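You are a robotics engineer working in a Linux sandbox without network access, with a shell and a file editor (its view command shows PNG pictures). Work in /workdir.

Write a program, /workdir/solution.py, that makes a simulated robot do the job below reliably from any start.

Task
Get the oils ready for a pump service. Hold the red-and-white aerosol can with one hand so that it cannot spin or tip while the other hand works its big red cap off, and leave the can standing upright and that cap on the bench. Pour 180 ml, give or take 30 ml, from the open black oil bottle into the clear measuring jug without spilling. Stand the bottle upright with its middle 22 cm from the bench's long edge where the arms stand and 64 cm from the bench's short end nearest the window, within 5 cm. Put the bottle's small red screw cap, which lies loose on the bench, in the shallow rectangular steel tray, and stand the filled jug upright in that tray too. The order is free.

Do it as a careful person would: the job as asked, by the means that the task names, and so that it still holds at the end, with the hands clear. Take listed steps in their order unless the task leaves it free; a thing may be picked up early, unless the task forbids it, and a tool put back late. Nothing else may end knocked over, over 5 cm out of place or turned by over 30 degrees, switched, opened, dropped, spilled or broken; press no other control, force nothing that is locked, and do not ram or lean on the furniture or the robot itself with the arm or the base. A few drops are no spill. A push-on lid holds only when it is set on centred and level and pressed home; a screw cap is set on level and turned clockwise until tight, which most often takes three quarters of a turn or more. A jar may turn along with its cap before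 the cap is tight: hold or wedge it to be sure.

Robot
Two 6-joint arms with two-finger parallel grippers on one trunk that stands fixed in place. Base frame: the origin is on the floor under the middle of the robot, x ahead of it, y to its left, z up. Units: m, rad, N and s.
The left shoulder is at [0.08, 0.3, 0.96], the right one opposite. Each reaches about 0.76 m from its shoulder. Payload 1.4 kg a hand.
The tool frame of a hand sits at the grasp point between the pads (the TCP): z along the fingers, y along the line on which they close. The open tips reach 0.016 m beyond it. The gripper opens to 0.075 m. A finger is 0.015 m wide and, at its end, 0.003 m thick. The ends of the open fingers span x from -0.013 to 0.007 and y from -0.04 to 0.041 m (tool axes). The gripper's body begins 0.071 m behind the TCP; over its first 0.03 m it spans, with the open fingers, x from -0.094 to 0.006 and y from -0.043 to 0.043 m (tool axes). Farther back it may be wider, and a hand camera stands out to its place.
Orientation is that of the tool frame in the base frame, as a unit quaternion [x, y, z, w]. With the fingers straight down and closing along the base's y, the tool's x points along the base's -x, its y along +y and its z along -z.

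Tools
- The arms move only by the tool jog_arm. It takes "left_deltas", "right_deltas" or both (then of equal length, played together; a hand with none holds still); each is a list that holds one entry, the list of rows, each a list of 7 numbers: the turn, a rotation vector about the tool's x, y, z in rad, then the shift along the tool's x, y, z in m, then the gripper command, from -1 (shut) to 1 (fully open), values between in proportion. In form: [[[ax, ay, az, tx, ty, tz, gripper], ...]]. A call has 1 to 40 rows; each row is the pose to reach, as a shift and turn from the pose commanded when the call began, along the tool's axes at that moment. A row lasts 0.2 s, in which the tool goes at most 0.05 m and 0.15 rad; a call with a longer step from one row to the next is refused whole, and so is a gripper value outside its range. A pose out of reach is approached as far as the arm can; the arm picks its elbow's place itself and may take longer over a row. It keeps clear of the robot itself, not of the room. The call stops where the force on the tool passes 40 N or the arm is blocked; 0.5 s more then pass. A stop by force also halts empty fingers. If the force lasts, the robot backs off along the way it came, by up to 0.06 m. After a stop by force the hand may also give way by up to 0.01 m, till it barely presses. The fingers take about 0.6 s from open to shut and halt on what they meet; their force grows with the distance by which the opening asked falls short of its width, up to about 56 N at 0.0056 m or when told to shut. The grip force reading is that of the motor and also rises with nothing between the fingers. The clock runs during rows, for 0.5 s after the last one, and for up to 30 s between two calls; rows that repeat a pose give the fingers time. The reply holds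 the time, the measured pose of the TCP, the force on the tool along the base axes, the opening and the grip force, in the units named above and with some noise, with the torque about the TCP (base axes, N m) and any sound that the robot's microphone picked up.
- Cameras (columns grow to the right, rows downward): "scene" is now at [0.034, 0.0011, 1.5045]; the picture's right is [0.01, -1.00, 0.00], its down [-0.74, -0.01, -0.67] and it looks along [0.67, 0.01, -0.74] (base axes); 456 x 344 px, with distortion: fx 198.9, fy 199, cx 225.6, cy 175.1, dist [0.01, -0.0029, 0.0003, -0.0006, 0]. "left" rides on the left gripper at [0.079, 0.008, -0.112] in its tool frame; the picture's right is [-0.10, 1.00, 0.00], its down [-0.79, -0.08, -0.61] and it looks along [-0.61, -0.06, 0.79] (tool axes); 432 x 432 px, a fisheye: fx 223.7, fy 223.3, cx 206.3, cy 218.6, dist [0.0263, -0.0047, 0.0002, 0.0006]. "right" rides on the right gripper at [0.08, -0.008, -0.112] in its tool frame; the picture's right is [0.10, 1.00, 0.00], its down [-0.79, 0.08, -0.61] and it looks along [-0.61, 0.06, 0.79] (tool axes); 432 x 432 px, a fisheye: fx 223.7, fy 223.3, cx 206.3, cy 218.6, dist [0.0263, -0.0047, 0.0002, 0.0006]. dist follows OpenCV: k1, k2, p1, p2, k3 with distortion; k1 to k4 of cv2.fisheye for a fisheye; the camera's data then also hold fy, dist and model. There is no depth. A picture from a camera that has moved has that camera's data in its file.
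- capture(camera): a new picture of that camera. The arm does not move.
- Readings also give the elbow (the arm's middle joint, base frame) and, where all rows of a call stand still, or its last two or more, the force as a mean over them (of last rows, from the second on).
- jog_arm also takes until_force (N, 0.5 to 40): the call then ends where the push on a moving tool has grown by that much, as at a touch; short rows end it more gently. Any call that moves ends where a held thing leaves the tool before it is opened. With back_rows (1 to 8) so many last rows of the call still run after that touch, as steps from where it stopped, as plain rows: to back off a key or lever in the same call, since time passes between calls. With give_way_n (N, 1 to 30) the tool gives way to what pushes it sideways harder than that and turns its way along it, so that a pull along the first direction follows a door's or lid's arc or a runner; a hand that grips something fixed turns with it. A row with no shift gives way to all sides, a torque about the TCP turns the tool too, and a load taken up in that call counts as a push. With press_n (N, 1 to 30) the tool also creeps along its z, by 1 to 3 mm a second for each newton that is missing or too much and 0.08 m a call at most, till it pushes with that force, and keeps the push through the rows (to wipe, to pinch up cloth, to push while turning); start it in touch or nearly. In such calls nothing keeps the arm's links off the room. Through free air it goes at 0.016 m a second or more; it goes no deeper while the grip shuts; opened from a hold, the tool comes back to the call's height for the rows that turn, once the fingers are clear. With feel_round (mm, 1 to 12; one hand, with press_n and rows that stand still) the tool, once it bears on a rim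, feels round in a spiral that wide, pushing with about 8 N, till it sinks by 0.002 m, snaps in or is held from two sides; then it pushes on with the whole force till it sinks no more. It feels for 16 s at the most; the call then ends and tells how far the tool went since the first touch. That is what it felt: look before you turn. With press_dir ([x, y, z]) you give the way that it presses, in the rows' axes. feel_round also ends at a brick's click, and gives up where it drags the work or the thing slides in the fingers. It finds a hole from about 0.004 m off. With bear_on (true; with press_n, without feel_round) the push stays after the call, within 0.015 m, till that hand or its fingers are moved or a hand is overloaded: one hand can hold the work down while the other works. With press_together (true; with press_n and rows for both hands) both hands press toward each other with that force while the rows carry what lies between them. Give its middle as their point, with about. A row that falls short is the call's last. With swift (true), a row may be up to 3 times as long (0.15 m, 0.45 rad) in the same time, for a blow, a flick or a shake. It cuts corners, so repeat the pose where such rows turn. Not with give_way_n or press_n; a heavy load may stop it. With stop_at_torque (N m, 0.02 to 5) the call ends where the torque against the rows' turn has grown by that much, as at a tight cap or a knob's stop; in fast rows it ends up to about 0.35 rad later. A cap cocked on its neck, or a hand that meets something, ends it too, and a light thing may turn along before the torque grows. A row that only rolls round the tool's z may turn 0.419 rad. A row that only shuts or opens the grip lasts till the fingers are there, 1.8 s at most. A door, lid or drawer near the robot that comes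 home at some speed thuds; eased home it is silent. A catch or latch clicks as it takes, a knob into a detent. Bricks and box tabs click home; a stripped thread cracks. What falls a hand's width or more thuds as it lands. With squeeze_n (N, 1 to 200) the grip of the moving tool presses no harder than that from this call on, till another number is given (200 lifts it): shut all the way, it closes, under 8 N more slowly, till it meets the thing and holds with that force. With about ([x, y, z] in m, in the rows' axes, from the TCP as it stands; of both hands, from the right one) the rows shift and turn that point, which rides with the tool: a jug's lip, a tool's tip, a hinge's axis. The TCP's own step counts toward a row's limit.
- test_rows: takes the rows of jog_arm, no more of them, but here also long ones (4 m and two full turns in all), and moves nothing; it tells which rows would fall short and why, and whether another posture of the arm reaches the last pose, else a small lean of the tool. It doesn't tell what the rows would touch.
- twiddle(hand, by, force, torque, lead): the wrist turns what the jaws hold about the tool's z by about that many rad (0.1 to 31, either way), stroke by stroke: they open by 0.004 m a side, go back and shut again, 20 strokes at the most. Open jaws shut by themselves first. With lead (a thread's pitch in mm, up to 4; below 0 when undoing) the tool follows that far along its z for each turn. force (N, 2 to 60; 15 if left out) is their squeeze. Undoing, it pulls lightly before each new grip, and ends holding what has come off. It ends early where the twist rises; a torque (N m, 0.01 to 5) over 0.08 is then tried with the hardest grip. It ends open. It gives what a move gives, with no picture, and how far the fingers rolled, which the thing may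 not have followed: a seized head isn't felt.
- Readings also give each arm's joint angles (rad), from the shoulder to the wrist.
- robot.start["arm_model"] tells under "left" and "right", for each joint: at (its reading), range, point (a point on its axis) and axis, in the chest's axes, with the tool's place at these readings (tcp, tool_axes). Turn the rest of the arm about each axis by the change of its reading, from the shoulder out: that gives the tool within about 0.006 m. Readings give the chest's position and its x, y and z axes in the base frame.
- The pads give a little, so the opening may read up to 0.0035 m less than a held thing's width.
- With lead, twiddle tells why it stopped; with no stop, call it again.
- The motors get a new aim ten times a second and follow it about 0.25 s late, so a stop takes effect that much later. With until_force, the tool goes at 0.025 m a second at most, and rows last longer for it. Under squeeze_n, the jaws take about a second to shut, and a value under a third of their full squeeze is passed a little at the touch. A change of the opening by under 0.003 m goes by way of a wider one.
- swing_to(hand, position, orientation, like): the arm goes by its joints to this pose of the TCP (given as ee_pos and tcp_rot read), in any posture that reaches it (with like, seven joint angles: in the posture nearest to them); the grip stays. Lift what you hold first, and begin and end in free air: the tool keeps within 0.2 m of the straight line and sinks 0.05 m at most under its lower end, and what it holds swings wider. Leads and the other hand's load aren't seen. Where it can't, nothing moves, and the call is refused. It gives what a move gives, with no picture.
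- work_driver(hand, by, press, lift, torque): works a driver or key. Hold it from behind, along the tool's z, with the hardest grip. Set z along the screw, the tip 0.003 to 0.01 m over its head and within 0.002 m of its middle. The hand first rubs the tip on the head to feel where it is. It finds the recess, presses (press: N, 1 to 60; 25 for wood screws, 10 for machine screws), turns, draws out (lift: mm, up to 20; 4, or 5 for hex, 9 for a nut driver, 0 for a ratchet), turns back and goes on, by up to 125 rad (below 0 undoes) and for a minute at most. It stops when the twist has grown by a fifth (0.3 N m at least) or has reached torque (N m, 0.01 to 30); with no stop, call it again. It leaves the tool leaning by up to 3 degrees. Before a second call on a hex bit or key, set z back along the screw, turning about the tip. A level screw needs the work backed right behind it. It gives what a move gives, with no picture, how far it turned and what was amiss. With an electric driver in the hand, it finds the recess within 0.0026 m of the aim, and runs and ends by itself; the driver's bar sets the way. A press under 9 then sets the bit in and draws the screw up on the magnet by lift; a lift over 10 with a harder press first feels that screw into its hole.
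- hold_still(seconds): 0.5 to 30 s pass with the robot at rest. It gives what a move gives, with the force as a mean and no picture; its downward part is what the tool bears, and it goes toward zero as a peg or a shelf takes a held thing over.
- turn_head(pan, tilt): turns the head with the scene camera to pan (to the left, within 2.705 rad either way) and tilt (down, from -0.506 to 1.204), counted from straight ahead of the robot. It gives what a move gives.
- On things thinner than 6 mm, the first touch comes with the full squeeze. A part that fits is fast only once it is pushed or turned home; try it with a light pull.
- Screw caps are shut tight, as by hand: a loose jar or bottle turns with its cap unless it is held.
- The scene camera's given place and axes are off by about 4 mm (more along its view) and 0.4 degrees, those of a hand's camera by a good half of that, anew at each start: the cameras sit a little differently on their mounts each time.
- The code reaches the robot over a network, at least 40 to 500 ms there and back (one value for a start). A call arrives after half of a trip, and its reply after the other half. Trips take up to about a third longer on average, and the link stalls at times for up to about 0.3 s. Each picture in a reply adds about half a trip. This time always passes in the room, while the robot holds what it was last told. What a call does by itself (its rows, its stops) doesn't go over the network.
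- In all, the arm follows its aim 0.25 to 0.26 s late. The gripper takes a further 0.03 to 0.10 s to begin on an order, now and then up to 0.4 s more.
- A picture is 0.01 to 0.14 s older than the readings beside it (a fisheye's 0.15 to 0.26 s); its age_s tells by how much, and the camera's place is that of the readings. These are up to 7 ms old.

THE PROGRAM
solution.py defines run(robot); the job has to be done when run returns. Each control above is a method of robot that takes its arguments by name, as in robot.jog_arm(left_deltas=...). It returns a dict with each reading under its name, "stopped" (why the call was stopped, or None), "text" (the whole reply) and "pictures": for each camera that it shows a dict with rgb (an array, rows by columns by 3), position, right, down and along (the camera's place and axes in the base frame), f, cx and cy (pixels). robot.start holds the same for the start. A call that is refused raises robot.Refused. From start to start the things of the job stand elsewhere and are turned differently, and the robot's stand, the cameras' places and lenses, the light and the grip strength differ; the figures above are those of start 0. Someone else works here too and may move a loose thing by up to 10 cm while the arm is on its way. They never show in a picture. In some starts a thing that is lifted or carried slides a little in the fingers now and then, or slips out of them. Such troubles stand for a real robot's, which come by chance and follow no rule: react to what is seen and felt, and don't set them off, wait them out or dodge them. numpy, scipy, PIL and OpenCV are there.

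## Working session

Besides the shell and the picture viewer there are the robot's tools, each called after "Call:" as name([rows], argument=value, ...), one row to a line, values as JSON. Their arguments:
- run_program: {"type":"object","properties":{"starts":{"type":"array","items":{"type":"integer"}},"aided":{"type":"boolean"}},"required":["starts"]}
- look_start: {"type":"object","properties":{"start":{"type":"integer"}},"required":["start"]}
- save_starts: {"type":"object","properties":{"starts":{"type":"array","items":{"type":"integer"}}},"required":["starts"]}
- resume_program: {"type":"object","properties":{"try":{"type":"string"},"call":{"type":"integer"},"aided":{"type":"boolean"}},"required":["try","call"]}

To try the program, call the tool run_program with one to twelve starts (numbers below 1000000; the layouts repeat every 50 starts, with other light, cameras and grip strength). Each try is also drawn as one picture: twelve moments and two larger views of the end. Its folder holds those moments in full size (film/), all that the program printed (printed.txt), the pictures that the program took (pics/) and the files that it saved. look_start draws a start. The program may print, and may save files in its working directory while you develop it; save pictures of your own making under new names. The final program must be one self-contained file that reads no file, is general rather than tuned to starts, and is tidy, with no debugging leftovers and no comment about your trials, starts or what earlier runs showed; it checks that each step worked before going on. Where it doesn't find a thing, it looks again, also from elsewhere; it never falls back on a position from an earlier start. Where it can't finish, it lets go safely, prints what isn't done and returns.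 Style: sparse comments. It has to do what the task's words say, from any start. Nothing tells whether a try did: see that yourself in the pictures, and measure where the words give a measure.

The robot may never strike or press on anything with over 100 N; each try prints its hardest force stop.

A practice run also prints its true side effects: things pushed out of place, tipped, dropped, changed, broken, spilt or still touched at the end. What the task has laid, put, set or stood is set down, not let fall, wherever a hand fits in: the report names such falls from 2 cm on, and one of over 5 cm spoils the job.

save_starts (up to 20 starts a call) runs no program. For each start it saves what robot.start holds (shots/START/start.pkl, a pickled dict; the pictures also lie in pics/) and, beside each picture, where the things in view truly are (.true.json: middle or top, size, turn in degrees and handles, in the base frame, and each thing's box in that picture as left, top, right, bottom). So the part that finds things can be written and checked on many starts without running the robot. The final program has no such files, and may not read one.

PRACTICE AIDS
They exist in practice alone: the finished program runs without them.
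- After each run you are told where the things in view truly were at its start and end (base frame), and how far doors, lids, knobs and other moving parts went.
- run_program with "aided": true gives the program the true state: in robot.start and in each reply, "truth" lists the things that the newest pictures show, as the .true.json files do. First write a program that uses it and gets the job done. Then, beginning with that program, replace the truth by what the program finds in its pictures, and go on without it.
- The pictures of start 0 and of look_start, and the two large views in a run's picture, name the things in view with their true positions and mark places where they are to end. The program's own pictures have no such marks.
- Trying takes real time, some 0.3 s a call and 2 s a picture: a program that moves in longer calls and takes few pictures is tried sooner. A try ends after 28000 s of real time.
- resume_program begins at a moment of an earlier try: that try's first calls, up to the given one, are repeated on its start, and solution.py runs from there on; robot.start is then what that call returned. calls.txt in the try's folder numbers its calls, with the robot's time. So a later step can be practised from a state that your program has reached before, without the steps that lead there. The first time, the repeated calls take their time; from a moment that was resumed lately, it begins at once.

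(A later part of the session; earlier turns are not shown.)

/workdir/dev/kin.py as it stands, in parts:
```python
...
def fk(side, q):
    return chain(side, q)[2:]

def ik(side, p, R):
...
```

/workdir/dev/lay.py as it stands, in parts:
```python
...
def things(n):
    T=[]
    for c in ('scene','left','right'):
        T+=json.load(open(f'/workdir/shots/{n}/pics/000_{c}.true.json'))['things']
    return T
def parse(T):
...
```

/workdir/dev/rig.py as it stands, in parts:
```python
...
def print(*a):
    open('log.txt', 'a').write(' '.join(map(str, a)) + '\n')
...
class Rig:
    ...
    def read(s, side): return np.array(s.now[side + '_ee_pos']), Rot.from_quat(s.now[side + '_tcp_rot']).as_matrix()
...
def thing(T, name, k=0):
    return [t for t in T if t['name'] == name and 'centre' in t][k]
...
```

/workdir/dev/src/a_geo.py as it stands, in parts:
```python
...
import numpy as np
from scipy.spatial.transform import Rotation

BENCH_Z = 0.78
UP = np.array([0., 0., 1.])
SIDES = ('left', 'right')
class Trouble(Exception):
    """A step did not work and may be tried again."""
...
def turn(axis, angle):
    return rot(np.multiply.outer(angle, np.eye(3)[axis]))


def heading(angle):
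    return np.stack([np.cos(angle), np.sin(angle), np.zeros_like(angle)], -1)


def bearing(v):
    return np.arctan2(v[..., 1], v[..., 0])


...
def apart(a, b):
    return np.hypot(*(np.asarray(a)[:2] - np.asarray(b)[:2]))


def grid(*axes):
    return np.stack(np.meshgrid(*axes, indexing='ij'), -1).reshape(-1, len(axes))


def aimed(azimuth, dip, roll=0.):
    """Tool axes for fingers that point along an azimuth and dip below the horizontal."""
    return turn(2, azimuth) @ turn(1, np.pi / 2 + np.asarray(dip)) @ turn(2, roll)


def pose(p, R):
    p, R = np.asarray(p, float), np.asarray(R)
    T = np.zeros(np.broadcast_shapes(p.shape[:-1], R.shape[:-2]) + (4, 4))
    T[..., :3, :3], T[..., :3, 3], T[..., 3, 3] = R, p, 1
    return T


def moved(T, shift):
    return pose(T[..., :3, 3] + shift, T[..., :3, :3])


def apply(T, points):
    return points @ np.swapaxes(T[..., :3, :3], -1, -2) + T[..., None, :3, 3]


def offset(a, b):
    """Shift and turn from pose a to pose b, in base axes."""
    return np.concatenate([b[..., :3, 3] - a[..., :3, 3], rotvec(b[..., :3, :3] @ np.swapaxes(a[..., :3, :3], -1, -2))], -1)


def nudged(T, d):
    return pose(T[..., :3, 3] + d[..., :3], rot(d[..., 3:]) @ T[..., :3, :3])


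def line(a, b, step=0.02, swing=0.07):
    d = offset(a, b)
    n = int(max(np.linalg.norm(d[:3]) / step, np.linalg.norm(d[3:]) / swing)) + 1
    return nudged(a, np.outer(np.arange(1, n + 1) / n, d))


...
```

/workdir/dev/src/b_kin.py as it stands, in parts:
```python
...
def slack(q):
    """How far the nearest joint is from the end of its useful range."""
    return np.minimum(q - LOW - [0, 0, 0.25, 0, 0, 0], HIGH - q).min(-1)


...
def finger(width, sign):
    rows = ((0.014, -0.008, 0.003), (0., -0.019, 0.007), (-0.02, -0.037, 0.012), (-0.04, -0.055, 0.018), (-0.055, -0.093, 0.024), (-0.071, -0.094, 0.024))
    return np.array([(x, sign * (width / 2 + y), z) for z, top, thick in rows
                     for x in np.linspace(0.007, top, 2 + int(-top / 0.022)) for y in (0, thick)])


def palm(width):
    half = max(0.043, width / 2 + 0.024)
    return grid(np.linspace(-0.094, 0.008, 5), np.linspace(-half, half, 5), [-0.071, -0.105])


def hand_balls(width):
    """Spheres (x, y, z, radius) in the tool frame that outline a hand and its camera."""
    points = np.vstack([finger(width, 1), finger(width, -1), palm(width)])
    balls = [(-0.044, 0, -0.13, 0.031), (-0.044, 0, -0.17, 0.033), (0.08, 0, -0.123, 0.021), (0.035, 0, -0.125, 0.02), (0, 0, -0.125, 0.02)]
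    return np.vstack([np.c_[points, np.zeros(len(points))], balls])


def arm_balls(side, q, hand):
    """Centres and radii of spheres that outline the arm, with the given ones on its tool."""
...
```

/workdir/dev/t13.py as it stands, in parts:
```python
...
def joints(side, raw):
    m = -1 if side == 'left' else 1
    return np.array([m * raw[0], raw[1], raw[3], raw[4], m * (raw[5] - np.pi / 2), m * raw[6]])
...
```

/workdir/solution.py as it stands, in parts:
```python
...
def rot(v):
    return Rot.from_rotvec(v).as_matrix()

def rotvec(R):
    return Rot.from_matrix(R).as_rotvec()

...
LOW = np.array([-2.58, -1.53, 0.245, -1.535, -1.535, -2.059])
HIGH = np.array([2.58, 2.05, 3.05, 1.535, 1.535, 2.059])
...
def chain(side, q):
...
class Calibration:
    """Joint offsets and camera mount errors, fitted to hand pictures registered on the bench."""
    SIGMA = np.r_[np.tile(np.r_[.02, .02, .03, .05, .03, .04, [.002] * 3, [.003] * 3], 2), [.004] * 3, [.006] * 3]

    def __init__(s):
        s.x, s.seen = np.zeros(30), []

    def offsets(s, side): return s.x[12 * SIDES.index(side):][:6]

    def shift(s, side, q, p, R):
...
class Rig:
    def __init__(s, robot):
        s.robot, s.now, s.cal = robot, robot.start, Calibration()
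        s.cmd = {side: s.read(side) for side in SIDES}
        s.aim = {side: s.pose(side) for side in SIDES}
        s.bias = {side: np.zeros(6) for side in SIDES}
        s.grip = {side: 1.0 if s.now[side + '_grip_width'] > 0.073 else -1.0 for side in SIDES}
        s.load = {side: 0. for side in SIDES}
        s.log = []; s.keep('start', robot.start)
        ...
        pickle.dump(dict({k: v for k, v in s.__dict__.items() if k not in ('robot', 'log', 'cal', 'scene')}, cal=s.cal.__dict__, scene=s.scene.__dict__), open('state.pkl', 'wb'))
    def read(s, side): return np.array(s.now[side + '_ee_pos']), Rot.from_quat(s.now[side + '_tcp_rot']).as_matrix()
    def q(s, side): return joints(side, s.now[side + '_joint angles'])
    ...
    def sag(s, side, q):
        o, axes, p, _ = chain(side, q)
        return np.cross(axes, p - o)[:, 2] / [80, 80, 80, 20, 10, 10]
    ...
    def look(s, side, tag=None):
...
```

View /workdir/v/a.png

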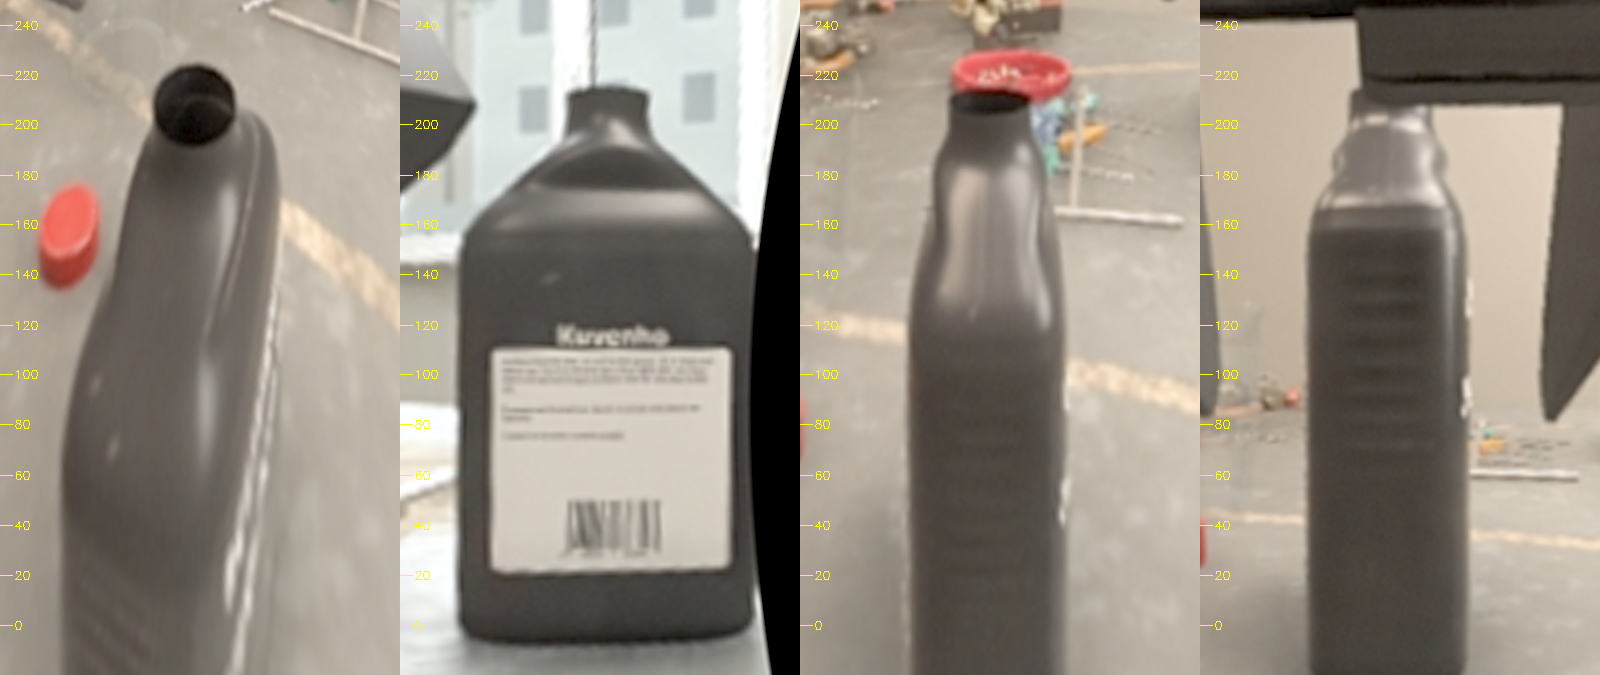

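```bash
cd /workdir; cat > dev/src/c_things.py <<'E'

# ---------------------------------------------------------------- the things

CAN_R, CAN_TOP, BIG_CAP_FOOT, BIG_CAP_H = 0.033, 0.161, 0.130, 0.046
JUG_H, JUG_FLOOR, JUG_INNER, JUG_WALL, JUG_TAPER = 0.145, 0.0025, 0.0475, 0.002, 0.075
TRAY_X, TRAY_Y, TRAY_H, TRAY_FLOOR = 0.092, 0.065, 0.022, 0.002
MOUTH = 0.218

# Upright blocks with rounded corners: x, y, half length, half width, corner radius, bottom, top.
BLOCKS = {kind: np.array(blocks, float) for kind, blocks in {
    'can': [(0, 0, 0, 0, CAN_R, 0, BIG_CAP_FOOT + BIG_CAP_H)],
    'open can': [(0, 0, 0, 0, CAN_R, 0, CAN_TOP)],
    'big cap': [(0, 0, 0, 0, CAN_R, 0, BIG_CAP_H)],
    'small cap': [(0, 0, 0, 0, 0.02, 0, 0.022)],
    'bottle': [(0, 0, 0.0485, 0.019, 0.01, 0, 0.168), (0, 0, 0.028, 0.014, 0.01, 0.168, 0.192), (0, 0, 0, 0, 0.017, 0.192, 0.223)],
    'jug': [(0, 0, 0, 0, 0.052, 0, 0.035), (0, 0, 0, 0, 0.061, 0.035, JUG_H), (0.08, 0, 0.021, 0.01, 0, 0.03, 0.14), (-0.058, 0, 0, 0, 0.014, 0.125, JUG_H)],
    'tray': [(x, 0, 0, TRAY_Y, 0.003, 0, TRAY_H) for x in (-TRAY_X, TRAY_X)] + [(0, y, TRAY_X, 0, 0.003, 0, TRAY_H) for y in (-TRAY_Y, TRAY_Y)],
    'clutter': [(1, 0, 1, 2, 0, 0, 0.14)],
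}.items()}


def section(half_x, half_y, radius, z, n=24):
    u = heading((np.arange(n) + 0.5) * 2 * np.pi / n)
    return np.sign(u) * [half_x, half_y, 0] + radius * u + z * UP


def skin(kind):
    """Points on the surface of a thing, in its own frame."""
    rings = [section(hx, hy, r, z, 12) + [x, y, 0] for x, y, hx, hy, r, z0, z1 in BLOCKS[kind]
             for z in np.linspace(z0, z1, 2 + int((z1 - z0) / 0.045))]
    sides = [(ring + np.roll(ring, 1, 0))[::3] / 2 for ring in rings]
    return np.vstack(rings + sides + [rings[0] / 2])


@dataclass
class Thing:
    kind: str
    at: np.ndarray
    yaw: float = 0.

    @property
    def frame(self):
        return pose(self.at, turn(2, self.yaw))

    def gap(self, points):
        local, blocks = (points - self.at) @ turn(2, self.yaw), BLOCKS[self.kind]
        dx, dy = (np.abs(local[..., i, None] - blocks[:, i]) - blocks[:, i + 2] for i in (0, 1))
        flat = np.hypot(np.maximum(dx, 0), np.maximum(dy, 0)) + np.minimum(np.maximum(dx, dy), 0) - blocks[:, 4]
        high = local[..., 2, None] - blocks[:, 6]
        return (np.hypot(np.maximum(flat, 0), np.maximum(high, 0)) + np.minimum(np.maximum(flat, high), 0)).min(-1)


@dataclass
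class Grips:
    """Ways to take one kind of thing: tool poses in its frame, and the level or downward ways in to them."""
    poses: np.ndarray
    ways: np.ndarray
    merit: np.ndarray
    opening: float
    width: float


AZIMUTHS = np.arange(48) * np.pi / 24


def camera_drop(dip):
    return 0.098 * np.cos(dip) - 0.11 * np.sin(dip)


def can_grips():
    azimuth, dip = grid(AZIMUTHS, [0.14, 0.22, 0.3]).T
    p = np.outer(np.maximum(camera_drop(dip) + 0.021, 0.085), UP)
    return Grips(pose(p, aimed(azimuth, dip)), 0.1 * heading(azimuth), -0.04 * dip, OPEN, 0.065)


def bottle_grips():
    azimuth, dip = grid([0, np.pi], [0.15, 0.25, 0.35, 0.45]).T
    p = np.outer(np.maximum(camera_drop(dip) + 0.032, 0.09), UP) - (0.003 + 0.045 * dip[:, None]) * heading(azimuth)
    return Grips(pose(p, aimed(azimuth, dip)), 0.1 * heading(azimuth), -0.02 * dip, OPEN, 0.057)


def neck_grips():
    azimuth, dip = grid(AZIMUTHS, [0.35, 0.55, 0.75]).T
    return Grips(pose(0.215 * UP - 0.003 * heading(azimuth), aimed(azimuth, dip)), 0.06 * heading(azimuth) - 0.04 * UP, 0 * dip, 0.065, 0.032)


def small_cap_grips():
    azimuth, dip = grid(AZIMUTHS, [0.85, 1.05, 1.25]).T
    return Grips(pose(0.02 * UP - 0.005 * heading(azimuth), aimed(azimuth, dip)), 0.015 * heading(azimuth) - 0.07 * UP, 0 * dip, 0.065, 0.039)


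def jug_grips():
    """Pinches on the wall, away from the handle and the spout."""
    azimuth, dip, side = grid(AZIMUTHS[np.abs(np.cos(AZIMUTHS)) > 0.7], [0.75, 0.95], [-1, 1]).T
    height = JUG_H - 0.018
    p = (JUG_INNER + JUG_WALL / 2 + JUG_TAPER * height) * heading(azimuth + side * np.pi / 2) + height * UP
    R = turn(2, azimuth) @ turn(0, -side * JUG_TAPER) @ aimed(0., dip)
    return Grips(pose(p, R), np.outer(np.ones_like(dip), -0.075 * UP), -0.02 * np.sin(azimuth) ** 2, 0.04, 0.002)

E
cat > dev/src/d_plan.py <<'E'

# ---------------------------------------------------------------- planning

class Space:
    """What an arm has to keep clear of."""

    def __init__(self, things, other_arm=None):
        self.things, self.other_arm = things, other_arm

    def gap(self, centres, radii):
        gaps = [(thing.gap(centres) - radii).min(-1) for thing in self.things] + [np.ones(centres.shape[:-2])]
        if self.other_arm is not None:
            points, sizes = self.other_arm
            for group in (sizes == 0, sizes > 0):
                distance, nearest = cKDTree(points[group]).query(centres, distance_upper_bound=0.15)
                gaps.append((distance - np.r_[sizes[group], 0][nearest] - radii).min(-1) - 0.008)
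        return np.min(gaps, 0)

    def rate(self, side, paths, hand, enough=0.04):
        """For each path of tool poses: its clearance, with a little added for joints far from their ends."""
        q = ik(side, paths)
        free = slack(q).min(-1)
        score = np.full(len(paths), -1.)
        for part in np.array_split(np.flatnonzero(free > 0.04), 1 + q.size // 3000):
            if len(part):
                gap = self.gap(*arm_balls(side, q[part], hand)).min(-1)
                score[part] = np.minimum(gap, enough) + 0.04 * (np.minimum(free[part], 0.3) - 0.3)
        return score

    def route(self, side, start, goal, hand, level, margin=0.035):
        """Tool poses from start to goal, straight if level is set, else by the joints."""
        def leg(a, b):
            if level:
                return line(a, b)
            qa, qb = ik(side, a), ik(side, b)
            n = int(max(np.abs(qb - qa).sum() / 0.13, np.abs(qb - qa)[:3].max() / 0.06)) + 1
            return fk(side, qa + np.outer(np.arange(1, n + 1) / n, qb - qa))

        def room(poses):
            q = ik(side, poses)
            centres, radii = arm_balls(side, q, hand)
            gap = np.minimum(self.gap(centres, radii), (centres[..., 2] - radii).min(-1) - BENCH_Z)
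            return np.where(slack(q) > -0.03, gap, -1)

        def detours():
            yield []
            for z in np.arange(0.84, 1.26, 0.04):
                yield [moved(T, (z - T[2, 3]) * UP) for T in (start, goal) if T[2, 3] < z - 0.01]
            rng, whole = np.random.default_rng(0), offset(start, goal)
            for spread in np.linspace(0.3, 1.3, 150):
                yield [moved(nudged(start, whole * (t + spread * rng.uniform(-0.3, 0.3))), spread * rng.uniform([-0.15, -0.15, 0], [0.12, 0.15, 0.3])) for t in (0, 1)]

        ends = np.array([start, goal])
        at_ends, best = room(ends), (-1, None)
        for vias in detours():
            if vias and (room(np.array(vias)) < 0).any():
                continue
            stops = [start, *vias, goal]
            legs = [leg(a, b) for a, b in zip(stops, stops[1:])]
            path = np.concatenate(legs)
            away = np.linalg.norm(path[:, None, :3, 3] - ends[:, :3, 3], axis=-1)
            short = (room(path) - np.minimum((at_ends - 0.003 + 0.2 * away).min(-1), margin)).min()
            if short > best[0]:
                best = short, legs
            if short >= 0:
                break
        if best[0] < -0.4 * margin:
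            raise Trouble('no free way for the arm')
        return best[1]

E
sed -i 's/^from scipy.spatial.transform import Rotation/from scipy.spatial import cKDTree\nfrom scipy.spatial.transform import Rotation/' dev/src/a_geo.py
cat > dev/t15.py <<'E'
import sys,time; sys.path.insert(0,'dev')
from lay import parse,things
for f in 'a_geo b_kin c_things d_plan'.split(): exec(open(f'dev/src/{f}.py').read())
def world(n):
    L=parse(things(n))
    W={k:Thing(k2,np.r_[L[k][:2],BENCH_Z],L[k][2] if k in('bottle','jug','tray') else 0.) for k,k2 in (('can','can'),('bottle','bottle'),('jug','jug'),('small','small cap'),('tray','tray'))}
    return L,W
def best(W,name,G,side,lift=.03):
    t=W[name]; P=t.frame@G.poses; ways=G.ways@turn(2,t.yaw).T
    paths=np.stack([moved(P,-ways*s) for s in (1,.5,0)]+[moved(P,lift*UP)],1)
    sc=Space([v for k,v in W.items() if k!=name]).rate(side,paths,hand_balls(G.opening))
    sc=np.where(sc>-.5,sc+G.merit,sc); i=sc.argmax()
    z=P[i,:3,2]
    return f'{sc[i]*1000:4.0f} az{np.degrees(bearing(z)):4.0f} d{-np.arcsin(z[2]):.2f}' if sc[i]>-.5 else '        -        '
for n in range(40):
    L,W=world(n); t0=time.time()
    print(f'{n:2d}','can',*[best(W,'can',can_grips(),s) for s in SIDES],'|bot',*[best(W,'bottle',bottle_grips(),s) for s in SIDES],'|neck',best(W,'bottle',neck_grips(),'right'),'|cap',best(W,'small',small_cap_grips(),'left'),'|jug',best(W,'jug',jug_grips(),'left'),'%.1f'%(time.time()-t0))
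E
python dev/t15.py
```

```text
 0 can         -           34 az  22 d0.14 |bot         -           24 az  24 d0.45 |neck   40 az  24 d0.35 |cap   30 az   7 d0.85 |jug   40 az -79 d0.75 0.1
 1 can   34 az -30 d0.14   33 az  -8 d0.14 |bot   13 az -80 d0.15         -         |neck   40 az -28 d0.35 |cap   22 az   0 d1.05 |jug   40 az   4 d0.75 0.1
 2 can   34 az -60 d0.14   34 az  45 d0.14 |bot   16 az -27 d0.45   16 az -27 d0.45 |neck   40 az -27 d0.35 |cap   40 az -38 d0.85 |jug   40 az -86 d0.75 0.1
 3 can   22 az -15 d0.14   34 az  38 d0.14 |bot         -          -28 az  60 d0.15 |neck   40 az -37 d0.35 |cap   10 az  15 d0.85 |jug   40 az -86 d0.75 0.1
 4 can         -           34 az  30 d0.14 |bot   15 az   0 d0.15   15 az   0 d0.15 |neck   40 az   0 d0.35 |cap  -11 az   7 d0.85 |jug   40 az   1 d0.75 0.1
 5 can   34 az -60 d0.14   34 az  38 d0.14 |bot         -          -33 az  49 d0.15 |neck   40 az  49 d0.75 |cap   10 az  38 d0.85 |jug   40 az  -8 d0.75 0.1
 6 can   34 az -60 d0.14   32 az -15 d0.14 |bot         -          -13 az  16 d0.25 |neck   40 az  16 d0.55 |cap   20 az   7 d0.85 |jug   40 az  25 d0.75 0.1
 7 can   34 az -60 d0.14   31 az  52 d0.14 |bot  -27 az  -3 d0.15  -27 az  -3 d0.15 |neck   40 az -33 d0.35 |cap   25 az -15 d0.85 |jug   40 az -78 d0.75 0.1
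 8 can   34 az -60 d0.14   32 az -22 d0.14 |bot         -          -15 az  49 d0.15 |neck   40 az -41 d0.35 |cap    8 az -22 d0.85 |jug   40 az -86 d0.75 0.1
 9 can  -43 az -45 d0.14   34 az  30 d0.14 |bot   34 az   0 d0.25   35 az   0 d0.25 |neck   40 az   0 d0.35 |cap   30 az -75 d0.85 |jug   40 az -77 d0.75 0.1
10 can   34 az   0 d0.14   34 az  45 d0.14 |bot  -32 az -57 d0.15         -         |neck   40 az -34 d0.35 |cap   40 az  22 d0.85 |jug   40 az -82 d0.75 0.1
11 can         -           34 az -45 d0.14 |bot   35 az   4 d0.15   30 az   4 d0.15 |neck   40 az   4 d0.35 |cap   40 az -75 d0.85 |jug   40 az  -6 d0.75 0.0
12 can   34 az -22 d0.14         -         |bot    7 az -84 d0.45         -         |neck   40 az -54 d0.55 |cap   40 az  -8 d1.05 |jug   40 az  15 d0.75 0.1
13 can   -2 az  -8 d0.14   34 az  38 d0.14 |bot   37 az -28 d0.15   24 az -28 d0.45 |neck   40 az -20 d0.35 |cap   34 az -30 d0.85 |jug   40 az  -4 d0.75 0.1
14 can   34 az -75 d0.14   28 az  45 d0.14 |bot         -           -5 az  58 d0.45 |neck   40 az  58 d0.35 |cap   16 az  15 d0.85 |jug   40 az  32 d0.75 0.1
15 can   34 az -75 d0.14   30 az  52 d0.14 |bot  -23 az -53 d0.15         -         |neck   40 az -30 d0.35 |cap   40 az   0 d0.85 |jug   40 az -58 d0.75 0.1
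16 can   34 az  -8 d0.14   32 az  52 d0.14 |bot   23 az   5 d0.15   23 az   5 d0.15 |neck   40 az -25 d0.35 |cap   -6 az -60 d0.85 |jug   40 az -86 d0.75 0.1
17 can   34 az -68 d0.14   29 az -30 d0.14 |bot   31 az -21 d0.45   31 az -21 d0.45 |neck   40 az -44 d0.35 |cap   40 az -60 d0.85 |jug   40 az -81 d0.75 0.1
18 can   34 az -22 d0.14   27 az -22 d0.14 |bot         -          -14 az  69 d0.35 |neck   40 az -36 d0.35 |cap   40 az -53 d0.85 |jug   40 az  -9 d0.75 0.1
19 can   34 az -53 d0.14   34 az  45 d0.14 |bot   33 az   5 d0.35   33 az   5 d0.35 |neck   40 az -33 d0.35 |cap   40 az   0 d0.85 |jug   40 az  -5 d0.75 0.1
20 can   34 az -60 d0.14   34 az -30 d0.14 |bot   37 az -34 d0.15   33 az -34 d0.35 |neck   40 az -34 d0.35 |cap    4 az -38 d0.85 |jug   40 az  -6 d0.75 0.1
21 can   34 az -30 d0.14   32 az  60 d0.14 |bot  -34 az -86 d0.15         -         |neck   40 az -26 d0.35 |cap   13 az -38 d0.85 |jug   40 az   9 d0.75 0.1
22 can   34 az -83 d0.14   29 az  -8 d0.14 |bot         -           37 az  36 d0.15 |neck   40 az -39 d0.35 |cap   40 az -38 d0.85 |jug   40 az -89 d0.75 0.1
23 can  -17 az -53 d0.14   34 az  38 d0.14 |bot   37 az -49 d0.15         -         |neck   40 az -27 d0.35 |cap   21 az -98 d0.85 |jug   40 az   7 d0.75 0.1
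24 can         -           34 az -45 d0.14 |bot   37 az   0 d0.15   37 az   0 d0.15 |neck   40 az   0 d0.35 |cap  -14 az -15 d0.85 |jug   40 az   9 d0.75 0.1
25 can   34 az -15 d0.14   30 az  45 d0.14 |bot   35 az  -2 d0.25   36 az  -2 d0.15 |neck   40 az  -2 d0.35 |cap    8 az -22 d0.85 |jug   40 az -86 d0.75 0.1
26 can         -           34 az  30 d0.14 |bot   37 az   1 d0.15   32 az   1 d0.15 |neck   40 az -44 d0.35 |cap   25 az  30 d0.85 |jug   40 az -86 d0.75 0.1
27 can  -26 az -22 d0.14   34 az  38 d0.14 |bot         -           28 az  26 d0.15 |neck   40 az -27 d0.35 |cap    3 az -38 d0.85 |jug   40 az -86 d0.75 0.1
28 can   34 az -68 d0.14   34 az  38 d0.14 |bot   -9 az -28 d0.15   -9 az -28 d0.15 |neck   40 az -28 d0.35 |cap   18 az  22 d0.85 |jug   40 az -86 d0.75 0.1
29 can         -           34 az  15 d0.14 |bot  -61 az -87 d0.15         -         |neck   40 az -49 d0.35 |cap  -17 az  -8 d1.05 |jug   40 az  -2 d0.75 0.1
30 can   34 az -38 d0.14   27 az  60 d0.14 |bot   17 az -19 d0.45   17 az -19 d0.45 |neck   40 az -34 d0.35 |cap   28 az -38 d1.25 |jug   40 az  -0 d0.75 0.1
31 can   34 az -60 d0.14   34 az  38 d0.14 |bot         -                 -         |neck   40 az -22 d0.35 |cap    6 az  38 d0.85 |jug   40 az  -1 d0.75 0.1
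32 can         -           34 az  30 d0.14 |bot  -39 az -53 d0.15         -         |neck   40 az  -8 d0.35 |cap   39 az  15 d0.85 |jug   40 az   4 d0.75 0.0
33 can   31 az -38 d0.14   34 az  38 d0.14 |bot         -          -33 az  71 d0.25 |neck   40 az -27 d0.35 |cap   40 az   0 d0.85 |jug   40 az   0 d0.75 0.1
34 can   32 az -53 d0.14   34 az  30 d0.14 |bot   -3 az -25 d0.15   -3 az -25 d0.15 |neck   40 az -18 d0.35 |cap   -3 az -22 d1.25 |jug   40 az -88 d0.75 0.1
35 can   34 az -83 d0.14   30 az  38 d0.14 |bot         -           26 az  75 d0.35 |neck   40 az  75 d0.35 |cap   20 az  45 d0.85 |jug   40 az  -7 d0.75 0.1
36 can   32 az -45 d0.14   34 az  30 d0.14 |bot   37 az  -1 d0.15   37 az  -1 d0.15 |neck   40 az -39 d0.35 |cap   24 az -68 d0.85 |jug   29 az -55 d0.75 0.0
37 can         -           34 az -53 d0.14 |bot   37 az -14 d0.15   37 az -14 d0.15 |neck   40 az -14 d0.35 |cap    7 az   7 d0.85 |jug   40 az -86 d0.75 0.1
38 can         -           34 az  30 d0.14 |bot   37 az -34 d0.15   33 az -34 d0.35 |neck   40 az -34 d0.35 |cap   13 az -60 d0.85 |jug   40 az -82 d0.75 0.1
39 can   34 az -30 d0.14   30 az  60 d0.14 |bot  -68 az -99 d0.15   25 az  81 d0.25 |neck   40 az  81 d0.35 |cap   15 az   0 d0.85 |jug   40 az   2 d0.75 0.1
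```

```bash
cd /workdir; cat > dev/t16.py <<'E'
import sys,time; sys.path.insert(0,'dev')
for f in 'a_geo b_kin c_things d_plan'.split(): exec(open(f'dev/src/{f}.py').read())
from scipy.spatial.distance import cdist
def dense(w):
    out=[]
    for s in (1,-1):
        f=finger(w,s); t=np.random.rand(3000,1); i=np.random.randint(len(f),size=3000); 
        j=np.array([np.random.choice(np.flatnonzero(np.abs(f[:,2]-f[k,2])<.021)) for k in i]); out.append(f[i]*t+f[j]*(1-t))
    return np.vstack(out+[palm(w)])
A=dense(.065); B=dense(.075)
for hd in (.14,.22,.3):
  h=max(camera_drop(hd)+.021,.085)
  H=pose(h*UP,aimed(0.,hd)); a=apply(H,A)
  print('holder',hd,round(h,3),'palm-can',Thing('can',np.zeros(3)).gap(apply(H,palm(.075))).min().round(4))
  for pd in (.62,.7,.8):
    r=[]
    for de in (0,.2,.4,.6):
        P=pose(.158*UP-.004*heading(np.pi+de),aimed(np.pi+de,pd)); b=apply(P,B)
        r.append(cKDTree(a).query(b)[0].min())
    print('  puller',pd,np.round(r,4),'cam',round(.028-camera_drop(pd),3))
for name,G,kind in (('bottle',bottle_grips(),'bottle'),('neck',neck_grips(),'bottle'),('jug',jug_grips(),'jug')):
    t=Thing(kind,np.zeros(3)); print(name,[t.gap(apply(T,palm(G.opening))).min().round(3) for T in G.poses[:4]],[t.gap(apply(T,finger(G.opening,1))).min().round(3) for T in G.poses[:4]])
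E
python dev/t16.py; cat runs/007_start0/log.txt | cut -c1-170 | tail -32; cat dev/e4.py
```

```text
holder 0.14 0.103 palm-can 0.0281
  puller 0.62 [0.0101 0.0041 0.0003 0.0011] cam 0.012
  puller 0.7 [0.0105 0.0045 0.0002 0.0015] cam 0.024
  puller 0.8 [0.0098 0.0046 0.0001 0.0011] cam 0.039
holder 0.22 0.093 palm-can 0.0213
  puller 0.62 [0.013  0.0067 0.0008 0.0001] cam 0.012
  puller 0.7 [0.0124 0.0066 0.0004 0.0002] cam 0.024
  puller 0.8 [0.0118 0.0061 0.0003 0.0002] cam 0.039
holder 0.3 0.085 palm-can 0.0146
  puller 0.62 [0.0109 0.0037 0.0004 0.0004] cam 0.012
  puller 0.7 [0.0114 0.0039 0.0006 0.0002] cam 0.024
  puller 0.8 [0.0115 0.0045 0.0005 0.0005] cam 0.039
bottle [np.float64(0.015), np.float64(0.014), np.float64(0.011), np.float64(0.01)] [np.float64(0.008), np.float64(0.008), np.float64(0.008), np.float64(0.008)]
neck [np.float64(0.053), np.float64(0.055), np.float64(0.055), np.float64(0.052)] [np.float64(0.014), np.float64(0.013), np.float64(0.012), np.float64(0.015)]
jug [np.float64(0.027), np.float64(0.027), np.float64(0.037), np.float64(0.037)] [np.float64(-0.027), np.float64(0.016), np.float64(-0.027), np.float64(0.016)]
settle r t 78.5 p [ 499.4 -364.7  863.7] err [-0.1 -0.6  1.3] [-0.  -0.4 -0.1] F [-2.8, 0.0, 1.3] T [0.02, -0.06, 0.03] w 0.075 0.1  
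go r t 80.1 p [ 540.4 -371.2  865.1] err [-1.5  0.  -0.1] [ 0.1 -0.3 -0.1] F [-3.3, -1.0, 2.1] T [-0.02, -0.11, 0.06] w 0.075 0.1  
grip r t 81.8 p [ 540.6 -370.7  865.1] err [-1.6 -0.5 -0.1] [-0.  -0.2 -0.3] F [-2.6, 1.0, 3.3] T [0.08, 0.16, 0.02] w 0.0644 56.0  
go r t 84.4 p [ 534.3 -370.4 1065.4] err [ 4.7 -0.8 39.6] [-1.  -6.5 -0.1] F [-3.5, 1.3, -6.9] T [-0.01, -0.16, -0.05] w 0.0644 56.2  
jgo r t 89.0 p [ 421.9    3.1 1074.5] err [ 0.2  4.6 25.5] [ 2.1 -4.5  1.4] F [-6.9, -3.3, -5.8] T [0.03, -0.09, -0.1] w 0.0644 55.6  
settle r t 90.0 p [ 423.8    8.1 1089.4] err [-1.7 -0.4 10.6] [ 0.9 -1.5 -0.1] F [-0.1, -0.5, -4.9] T [0.04, 0.01, -0.05] w 0.0644 55.7  
settle r t 91.0 p [ 422.8    8.5 1098.3] err [-0.7 -0.8  1.7] [ 0.1 -0.3 -0.3] F [0.8, 1.0, -4.1] T [-0.03, 0.04, -0.03] w 0.0644 56.2  
settle r t 91.9 p [ 421.8    7.9 1103.2] err [ 0.3 -0.2 -3.2] [-0.3  0.3 -0.3] F [2.2, 1.6, -3.1] T [-0.01, -0.01, -0.02] w 0.0644 55.5  
jgo l t 99.1 p [ 397.3   84.1 1167.3] err [-0.  -2.1  0.7] [-0.3 -0.2 -0.5] F [-5.0, 1.2, -4.9] T [-0.01, 0.07, 0.07] w 0.0748 0.1  
settle l t 100.0 p [ 397.4   82.  1169.7] err [-0.2 -0.1 -1.7] [ 0.1  0.5 -0.1] F [-0.4, 1.4, -0.3] T [0.0, 0.04, 0.08] w 0.0748 0.1  
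settle l t 101.0 p [ 397.8   82.1 1168.1] err [-0.5 -0.2 -0.1] [-0.   0.2 -0.1] F [-1.4, 1.1, -0.5] T [0.01, 0.0, 0.03] w 0.0748 0.1  
go l t 102.1 p [ 407.2   33.2 1164.6] err [3.5 0.6 3.4] [-0.1 -0.8  0.8] F [-2.6, 1.3, -2.8] T [0.06, 0.06, -0.05] w 0.0748 0.1  
settle l t 103.1 p [ 411.3   33.  1167.1] err [-0.7  0.8  0.9] [ 0.2 -0.  -0.1] F [-2.6, 1.1, -2.2] T [0.05, 0.03, -0.05] w 0.0748 0.0  
go l t 104.7 p [ 427.1    1.2 1170.2] err [-5.8 -6.1 -2.2] [-0.3  0.7 -1.1] F [-2.5, 3.5, -2.4] T [0.07, 0.05, -0.05] w 0.0748 0.1  
grip l t 106.4 p [ 424.1   -1.5 1170.3] err [-2.7 -3.3 -2.3] [ 0.1  0.2 -0.6] F [-2.5, 4.2, 0.1] T [-0.01, -0.01, -0.13] w 0.0642 56.2  
pull l t 107.9 p [ 423.2   -1.7 1174.6] err [-1.9 -3.1  8.4] [-1.  -0.8 -0.5] F [-3.7, 4.7, -5.9] T [-0.14, -0.29, -0.14] w 0.0642 55.3  
[2.6, -2.5, -2.3] [-2.6  4.  -7.1] t_joint angles: [0.464, 0.091, 0.0, 1.716, 0.183, 0.803, -0.298]
right_elbow: [0.0986, -0.2818, 1.224]
left joints allow a turn about the tool's z of: [1.745, -2.269]
chest position: [-0.0001, -0.0, 0.9601]
chest axes: [[1.0, 0.0, 0.0], [0.0, 1.0, 0.0], [0.0, 0.0, 1.0]]
head pan, tilt: [-0.002, 1.0]
pull l t 109.3 p [ 423.9   -1.9 1180.6] err [-2.6 -2.9 17.4] [-2.  -1.1 -0.1] F [-6.2, 5.3, -7.5] T [-0.11, -0.45, -0.08] w 0.0642 55.7  
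[1.7, -0.7, -2.9] [ -2.2   2.6 -12.9] 
pull l t 110.7 p [ 424.7   -2.2 1188.1] err [-3.3 -2.6 24.9] [-3.1 -1.3  0.3] F [-6.3, 4.4, -10.5] T [-0.08, -0.77, -0.03] w 0.0642 55.8  
[2.8, -0.3, -0.7] [ -2.3   1.8 -19.7] 
pull l t 112.1 p [ 425.4   -2.8 1195.5] err [-4.1 -2.1 32.5] [-4.2 -1.8  0.4] F [-7.7, 4.4, -12.7] T [-0.07, -1.02, -0.06] w 0.0642 55.9  
[3.3, -0.9, 0.6] [ -2.3   1.3 -26.9] 
pull l t 113.5 p [ 426.8   -2.8 1204.9] err [-5.5 -2.  38.1] [-5.1 -2.   0.4] F [-6.5, 3.6, -13.4] T [-0.06, -1.17, -0.1] w 0.0642 55.6  
[3.6, -1.8, 3.3] [ -2.6   1.6 -35.5] 
pull l t 114.9 p [ 427.4   -2.7 1213.1] err [-6.  -2.1 44.9] [-6.3 -2.5  0.4] F [-8.5, 4.9, -16.0] T [-0.01, -1.28, -0.2] w 0.0641 55.5  
[3.4, -1.5, 5.2] [ -3.1   1.9 -43.5] 
RESUME = None
def main(x):
    x.rise(); x.survey(); x.calibrate()
    can = np.array(thing(x.T0, 'penetrating oil can')['centre'])
    u = unit((can - base_of('right')) * [1, 1, 0]); az = np.arctan2(u[1], u[0])
    R = tool_R(az, 0.3); g = can + 0.008 * u; g[2] = 0.865
    x.jgo('right', g - 0.09 * u + [0, 0, 0.15], tool_R(az, 0.7)); x.look('right')
    x.go('right', g - 0.08 * u, R); x.settle('right'); x.look('right')
    x.go('right', g - 0.04 * u, R); x.settle('right'); x.snap('right')
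    x.go('right', g, R, step=0.01); x.snap('right')
    x.hand('right', -1); x.snap('right')
    x.go('right', g + [0, 0, 0.24], R); x.snap('right')
    c = np.array([0.42, 0, 1.1]); Rr = tool_R(1.3, 0.3)
    x.jgo('right', c + 0.008 * Rz(1.3)[:, 0], Rr); x.settle('right'); x.snap('right')
    ul = Rz(-1.3)[:, 0]; Rl = tool_R(-1.3, 0.2); gl = c + [0, 0, 0.933 - 0.865] + 0.005 * ul
    x.jgo('left', gl - 0.09 * ul, Rl); x.settle('left'); x.snap('left'); x.snap('scene')
    x.go('left', gl - 0.04 * ul, Rl); x.settle('left'); x.snap('left')
    x.go('left', gl, Rl, step=0.01); x.snap('left')
    x.hand('left', -1); x.snap('left'); x.snap('scene')
    for k in range(1, 7):
        x.go('left', gl + [0, 0, 0.015 * k], Rl, 'pull', step=0.004); print(x.now['right_force'], mm(x.error('right')[:3]), x.now['text'][-300:] if k == 1 else '')
        if k % 2 == 0: x.snap('left')
    x.snap('scene')
```

```bash
cd /workdir; sed -i 's/    p = np.outer(np.maximum(camera_drop(dip) + 0.021, 0.085), UP)$/    p = np.outer(np.maximum(camera_drop(dip) + 0.021, 0.085), UP) - 0.003 * heading(azimuth)/' dev/src/c_things.py
cat > dev/src/e_camera.py <<'E'

# ---------------------------------------------------------------- cameras

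def blur(image, sigma):
    return cv2.GaussianBlur(image, (0, 0), sigma)


def sample(image, uv, mode=cv2.INTER_LINEAR):
    flat = np.asarray(uv, np.float32).reshape(-1, 2)
    rows = np.resize(flat, (len(flat) // 1024 + 1, 1024, 2))
    values = cv2.remap(image, rows, None, mode).reshape((-1,) + image.shape[2:])
    return values[:len(flat)].reshape(uv.shape[:-1] + image.shape[2:])


class View:
    """A picture with its lens. read is the camera's pose as reported, T the corrected one."""

    def __init__(self, picture):
        self.rgb = picture['rgb'].astype(np.float32)
        u, _, vt = np.linalg.svd(np.array([picture['right'], picture['down'], picture['along']], float).T)
        self.read = self.T = pose(picture['position'], u @ vt)
        self.f = np.array([picture['f'], picture.get('fy', picture['f'])])
        self.c = np.array([picture['cx'], picture['cy']])
        self.k = np.array(picture['dist'], float)
        self.fisheye = picture['model'] == 'fisheye'
        self.free = np.ones(self.rgb.shape[:2], np.float32)

    @property
    def eye(self):
        return self.T[:3, 3]

    @property
    def pixels(self):
        return np.stack(np.meshgrid(*map(np.arange, self.free.shape[::-1])), -1)

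    def stretch(self, a):
        k = self.k
        return 1 + a * (k[0] + a * (k[1] + a * (k[2] + a * k[3] if self.fisheye else k[4])))

    def project(self, points, T=None):
        T = self.T if T is None else T
        X = (points - T[:3, 3]) @ T[:3, :3]
        r = np.hypot(X[..., 0], X[..., 1]) + 1e-12
        angle = np.arctan2(r, X[..., 2])
        if not self.fisheye:
            angle = np.tan(np.minimum(angle, 1.15))
        return X[..., :2] * (angle * self.stretch(angle ** 2) / r)[..., None] * self.f + self.c

    def rays(self, uv):
        """Unit directions in the camera's axes."""
        m = (uv - self.c) / self.f
        angle = r = np.hypot(m[..., 0], m[..., 1]) + 1e-12
        for _ in range(5):
            angle = r / self.stretch(angle ** 2)
        if not self.fisheye:
            angle = np.arctan(angle)
        return np.concatenate([m * (np.sin(angle) / r)[..., None], np.cos(angle)[..., None]], -1)

    def inside(self, points):
        return sample(self.free, self.project(points)) > 0.99

E
cat > dev/src/f_reg.py <<'E'

# ---------------------------------------------------------------- calibration on the bench's texture

RES = 0.0025
PLANE = np.stack(np.meshgrid(np.arange(0.15, 1.2, RES), np.arange(-1.05, 0.9, RES), [BENCH_Z], indexing='ij'), -1)[:, :, 0]


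def log_grey(rgb):
    return np.log(rgb.mean(-1) + 8)


def masked_blur(image, mask, sigma):
    return blur(image * mask, sigma) / (blur(mask, sigma) + 1e-4)


def texture(image, ok, fine, wide):
    mask = ok.astype(np.float32)
    detail = masked_blur(image, mask, fine) - masked_blur(image, mask, wide)
    return mask * detail / np.sqrt(masked_blur(detail ** 2, mask, wide) + 0.015 ** 2)


def align_roughly(view, bench, known, reach=14, half=11):
    """Turns a hand camera's pose until patches of its picture match the map of the bench."""
    h, w = view.free.shape
    uv = view.pixels[::2, ::2] + 0.5
    local = view.rays(uv)
    rays = local @ view.T[:3, :3].T
    hits = view.eye + rays * ((BENCH_Z - view.eye[2]) / np.minimum(rays[..., 2:], -1e-3))
    cells = ((hits - PLANE[0, 0]) / RES)[..., [1, 0]]
    ok = (sample(known.astype(np.float32), cells) > 0.9) & (rays[..., 2] < -0.15)
    free = view.free[::2, ::2] > 0
    expected = texture(sample(blur(bench, 1), cells), ok, 0.8, 4)
    seen = np.pad(texture(cv2.resize(log_grey(view.rgb), (w // 2, h // 2), interpolation=cv2.INTER_AREA), free, 0.8, 4), reach)
    matches, at = [], []
    for i, j in itertools.product(range(half, h // 2 - half, 10), range(half, w // 2 - half, 10)):
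        patch = np.s_[i - half:i + half + 1, j - half:j + half + 1]
        if ok[patch].mean() > 0.6 and free[patch].mean() > 0.5:
            match = cv2.matchTemplate(seen[i - half:i + half + 1 + 2 * reach, j - half:j + half + 1 + 2 * reach], expected[patch], cv2.TM_CCORR)
            matches.append(cv2.dilate(np.maximum(match, 0) ** 2, np.ones((3, 3))))
            at.append((i, j))
    if len(at) < 4:
        return view.T
    rows, columns = np.array(at).T
    steps = np.radians(np.arange(-10, 10.1, 0.67))
    turns = grid(steps, steps, steps[::2])
    turns = rot(turns[np.linalg.norm(turns, axis=1) < 0.18])
    shift = np.rint((view.project(local[rows, columns] @ turns, np.eye(4)) - uv[rows, columns]) / 2).astype(int) + reach
    within = np.clip(shift, 0, 2 * reach)
    score = (np.array(matches)[np.arange(len(at)), within[..., 1], within[..., 0]] * (within == shift).all(-1)).sum(1)
    return view.T @ pose([0, 0, 0], turns[score.argmax()])


def align(view, T, bench, known, scene_eye):
    """The hand camera's pose that best matches the map, its information, and how it hangs on the scene camera's pose."""
    def usable(points, T):
        near = np.linalg.norm((points - T[:3, 3])[..., :2], axis=-1) < 4.5 * (T[2, 3] - BENCH_Z)
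        return near & (sample(view.free, view.project(points, T)) > 0.99)

    rows, columns = np.nonzero(known[::4, ::4] & usable(PLANE[::4, ::4], T))
    if len(rows) < 50:
        return None
    box = np.s_[max(4 * rows.min() - 8, 0):4 * rows.max() + 8, max(4 * columns.min() - 8, 0):4 * columns.max() + 8]
    points, grey = PLANE[box], blur(log_grey(view.rgb), 0.6)
    prior = np.diag([0.008 ** -2] * 3 + [0.06 ** -2] * 3)

    def jacobian(slope, rays):
        g = np.c_[slope, -(slope * rays[:, :2]).sum(1) / rays[:, 2]]
        return np.hstack([g, np.cross(rays, g)])

    for fine, wide in [(3.5, 12)] * 4 + [(2, 7)] * 4 + [(1.3, 5)] * 4:
        ok = known[box] & usable(points, T)
        a, b = texture(bench[box], ok, 0.8 * fine, wide), texture(sample(grey, view.project(points, T)), ok, fine, wide)
        match = blur(a * b, 2 * wide) / np.sqrt(blur(a * a, 2 * wide) * blur(b * b, 2 * wide) + 1e-4)
        weight = np.clip(match, 0.05, 0.9) ** 2
        weight = weight / (1 - weight) * cv2.erode(ok.astype(np.uint8), np.ones((5, 5)))
        use = weight > 0.02
        if use.sum() < 100:
            return None
        slope, rays, residual = np.stack(np.gradient((a + b) / 2, RES), -1)[use], points[use] - T[:3, 3], (b - a)[use]
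        far = ((rays ** 2).sum(1) / rays[:, 2] / 0.5) ** 2
        J = jacobian(slope, rays)
        weighted = J.T * (weight[use] / (1 + (residual / 0.7) ** 2) / (1 + far) / (30 * fine ** 2))
        information = weighted @ J
        T = nudged(T, np.linalg.solve(information + prior, 1.3 * weighted @ residual - prior @ offset(view.T, T)))
    if (match[ok] > 0.6).mean() < 0.25:
        return None
    return T, information, np.linalg.solve(information + 0.01 * prior, weighted @ jacobian(slope, points[use] - scene_eye))


class Calibration:
    """Each arm's joint offsets and each camera's mounting error, fitted to aligned hand pictures."""
    SIGMA = np.r_[np.tile(np.r_[0.02, 0.02, 0.03, 0.05, 0.03, 0.04, [0.002] * 3, [0.003] * 3], 2), [0.004] * 3, [0.006] * 3]
    NOISE = np.diag([0.0007 ** 2] * 3 + [0.002 ** 2] * 3)

    def __init__(self):
        self.x, self.looks = np.zeros(30), []

    def offsets(self, side):
        return self.x[12 * SIDES.index(side):][:6]

    def count(self, side):
        return sum(look[0] == side for look in self.looks)

    def correct(self, side, q, T):
        return fk(side, q + self.offsets(side)) @ np.linalg.inv(fk(side, q)) @ T

    def hand_camera(self, side, q, T):
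        mount = self.x[12 * SIDES.index(side) + 6:][:6]
        return self.correct(side, q, T) @ pose(mount[:3], rot(mount[3:]))

    def scene_camera(self, T):
        return T @ pose(self.x[24:27], rot(self.x[27:]))

    def add(self, side, q, read, found, information, coupling):
        weight = np.linalg.inv(np.linalg.inv(information + np.eye(6)) + self.NOISE)
        self.looks.append((side, q, read, found, weight, coupling, self.x[24:].copy()))
        for _ in range(4):
            normal, pull = np.diag(self.SIGMA ** -2), -self.x / self.SIGMA ** 2
            for side, q, read, found, weight, coupling, scene_then in self.looks:
                T = self.hand_camera(side, q, read)
                places, axes, _ = chain(side, q + self.offsets(side))
                J, k = np.zeros((6, 30)), 12 * SIDES.index(side)
                J[:, k:k + 6] = np.vstack([np.cross(axes, T[:3, 3] - places).T, axes.T])
                J[:, k + 6:k + 12] = np.kron(np.eye(2), T[:3, :3])
                J[:, 24:] = -coupling
                residual = offset(T, found) + coupling @ (self.x[24:] - scene_then)
                weight = weight / (1 + residual @ weight @ residual / 40)
                normal += J.T @ weight @ J
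                pull += J.T @ weight @ residual
            self.x = self.x + np.linalg.solve(normal, pull)

E
cat > dev/src/h_arm.py <<'E'

# ---------------------------------------------------------------- arm control

class Arm:
    """Drives one soft arm to true poses, allowing for its joint offsets, friction and load."""
    STICK = np.array([0., 0., 0., 0., 0., 0.])

    def __init__(self, job, side):
        self.job, self.side = job, side
        self.opening, self.load = OPEN, 0.
        self.held, self.hold = None, np.eye(4)
        self.resync()

    def resync(self):
        self.command, self.aim = self.read, self.pose
        self.trim, self.drag = np.zeros(6), np.zeros(6)

    @property
    def read(self):
        return pose(self.job.now[self.side + '_ee_pos'], Rotation.from_quat(self.job.now[self.side + '_tcp_rot']).as_matrix())

    @property
    def q(self):
        raw, mirror = self.job.now[self.side + '_joint angles'], -1 if self.side == 'left' else 1
        return np.array([mirror * raw[0], raw[1], raw[3], raw[4], mirror * (raw[5] - np.pi / 2), mirror * raw[6]])

    @property
    def pose(self):
        return self.job.calibration.correct(self.side, self.q, self.read)

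    @property
    def width(self):
        return self.job.now[self.side + '_grip_width']

    def hand(self):
        if self.held is None:
            return hand_balls(self.opening)
        points = apply(self.hold, skin(self.held.kind))
        return np.vstack([hand_balls(self.width), np.c_[points, np.zeros(len(points))]])

    def balls(self):
        return arm_balls(self.side, ik(self.side, self.pose), self.hand())

    def play(self, path, load=None, **options):
        """Follows true poses, one a row, while the load that is allowed for goes over to the given one."""
        side, q = self.side, ik(self.side, path)
        loads = np.linspace(self.load, self.load if load is None else load, len(path) + 1)[1:]
        centre = apply(path @ self.hold, 0.07 * UP[None])[:, 0]
        motors = q - self.job.calibration.offsets(side) - loads[:, None] * sag(side, q, centre) + self.trim
        for motor, step in zip(motors, np.diff(q, axis=0, prepend=ik(side, self.aim)[None])):
            self.drag = np.clip(self.drag + step, -np.maximum(self.STICK, -self.drag), np.maximum(self.STICK, self.drag))
            motor += self.drag
        commands = [self.command, *fk(side, np.clip(motors, LOW, HIGH))]
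        commands = np.concatenate([line(a, b, 0.048, 0.145) for a, b in zip(commands, commands[1:])])
        self.aim, self.load = path[-1], loads[-1]
        grip = 2 * self.opening / OPEN - 1
        for part in np.array_split(commands, 1 + (len(commands) - 1) // 40):
            local = np.linalg.inv(self.command) @ part
            rows = np.c_[rotvec(local[:, :3, :3]), local[:, :3, 3], np.full(len(part), grip)]
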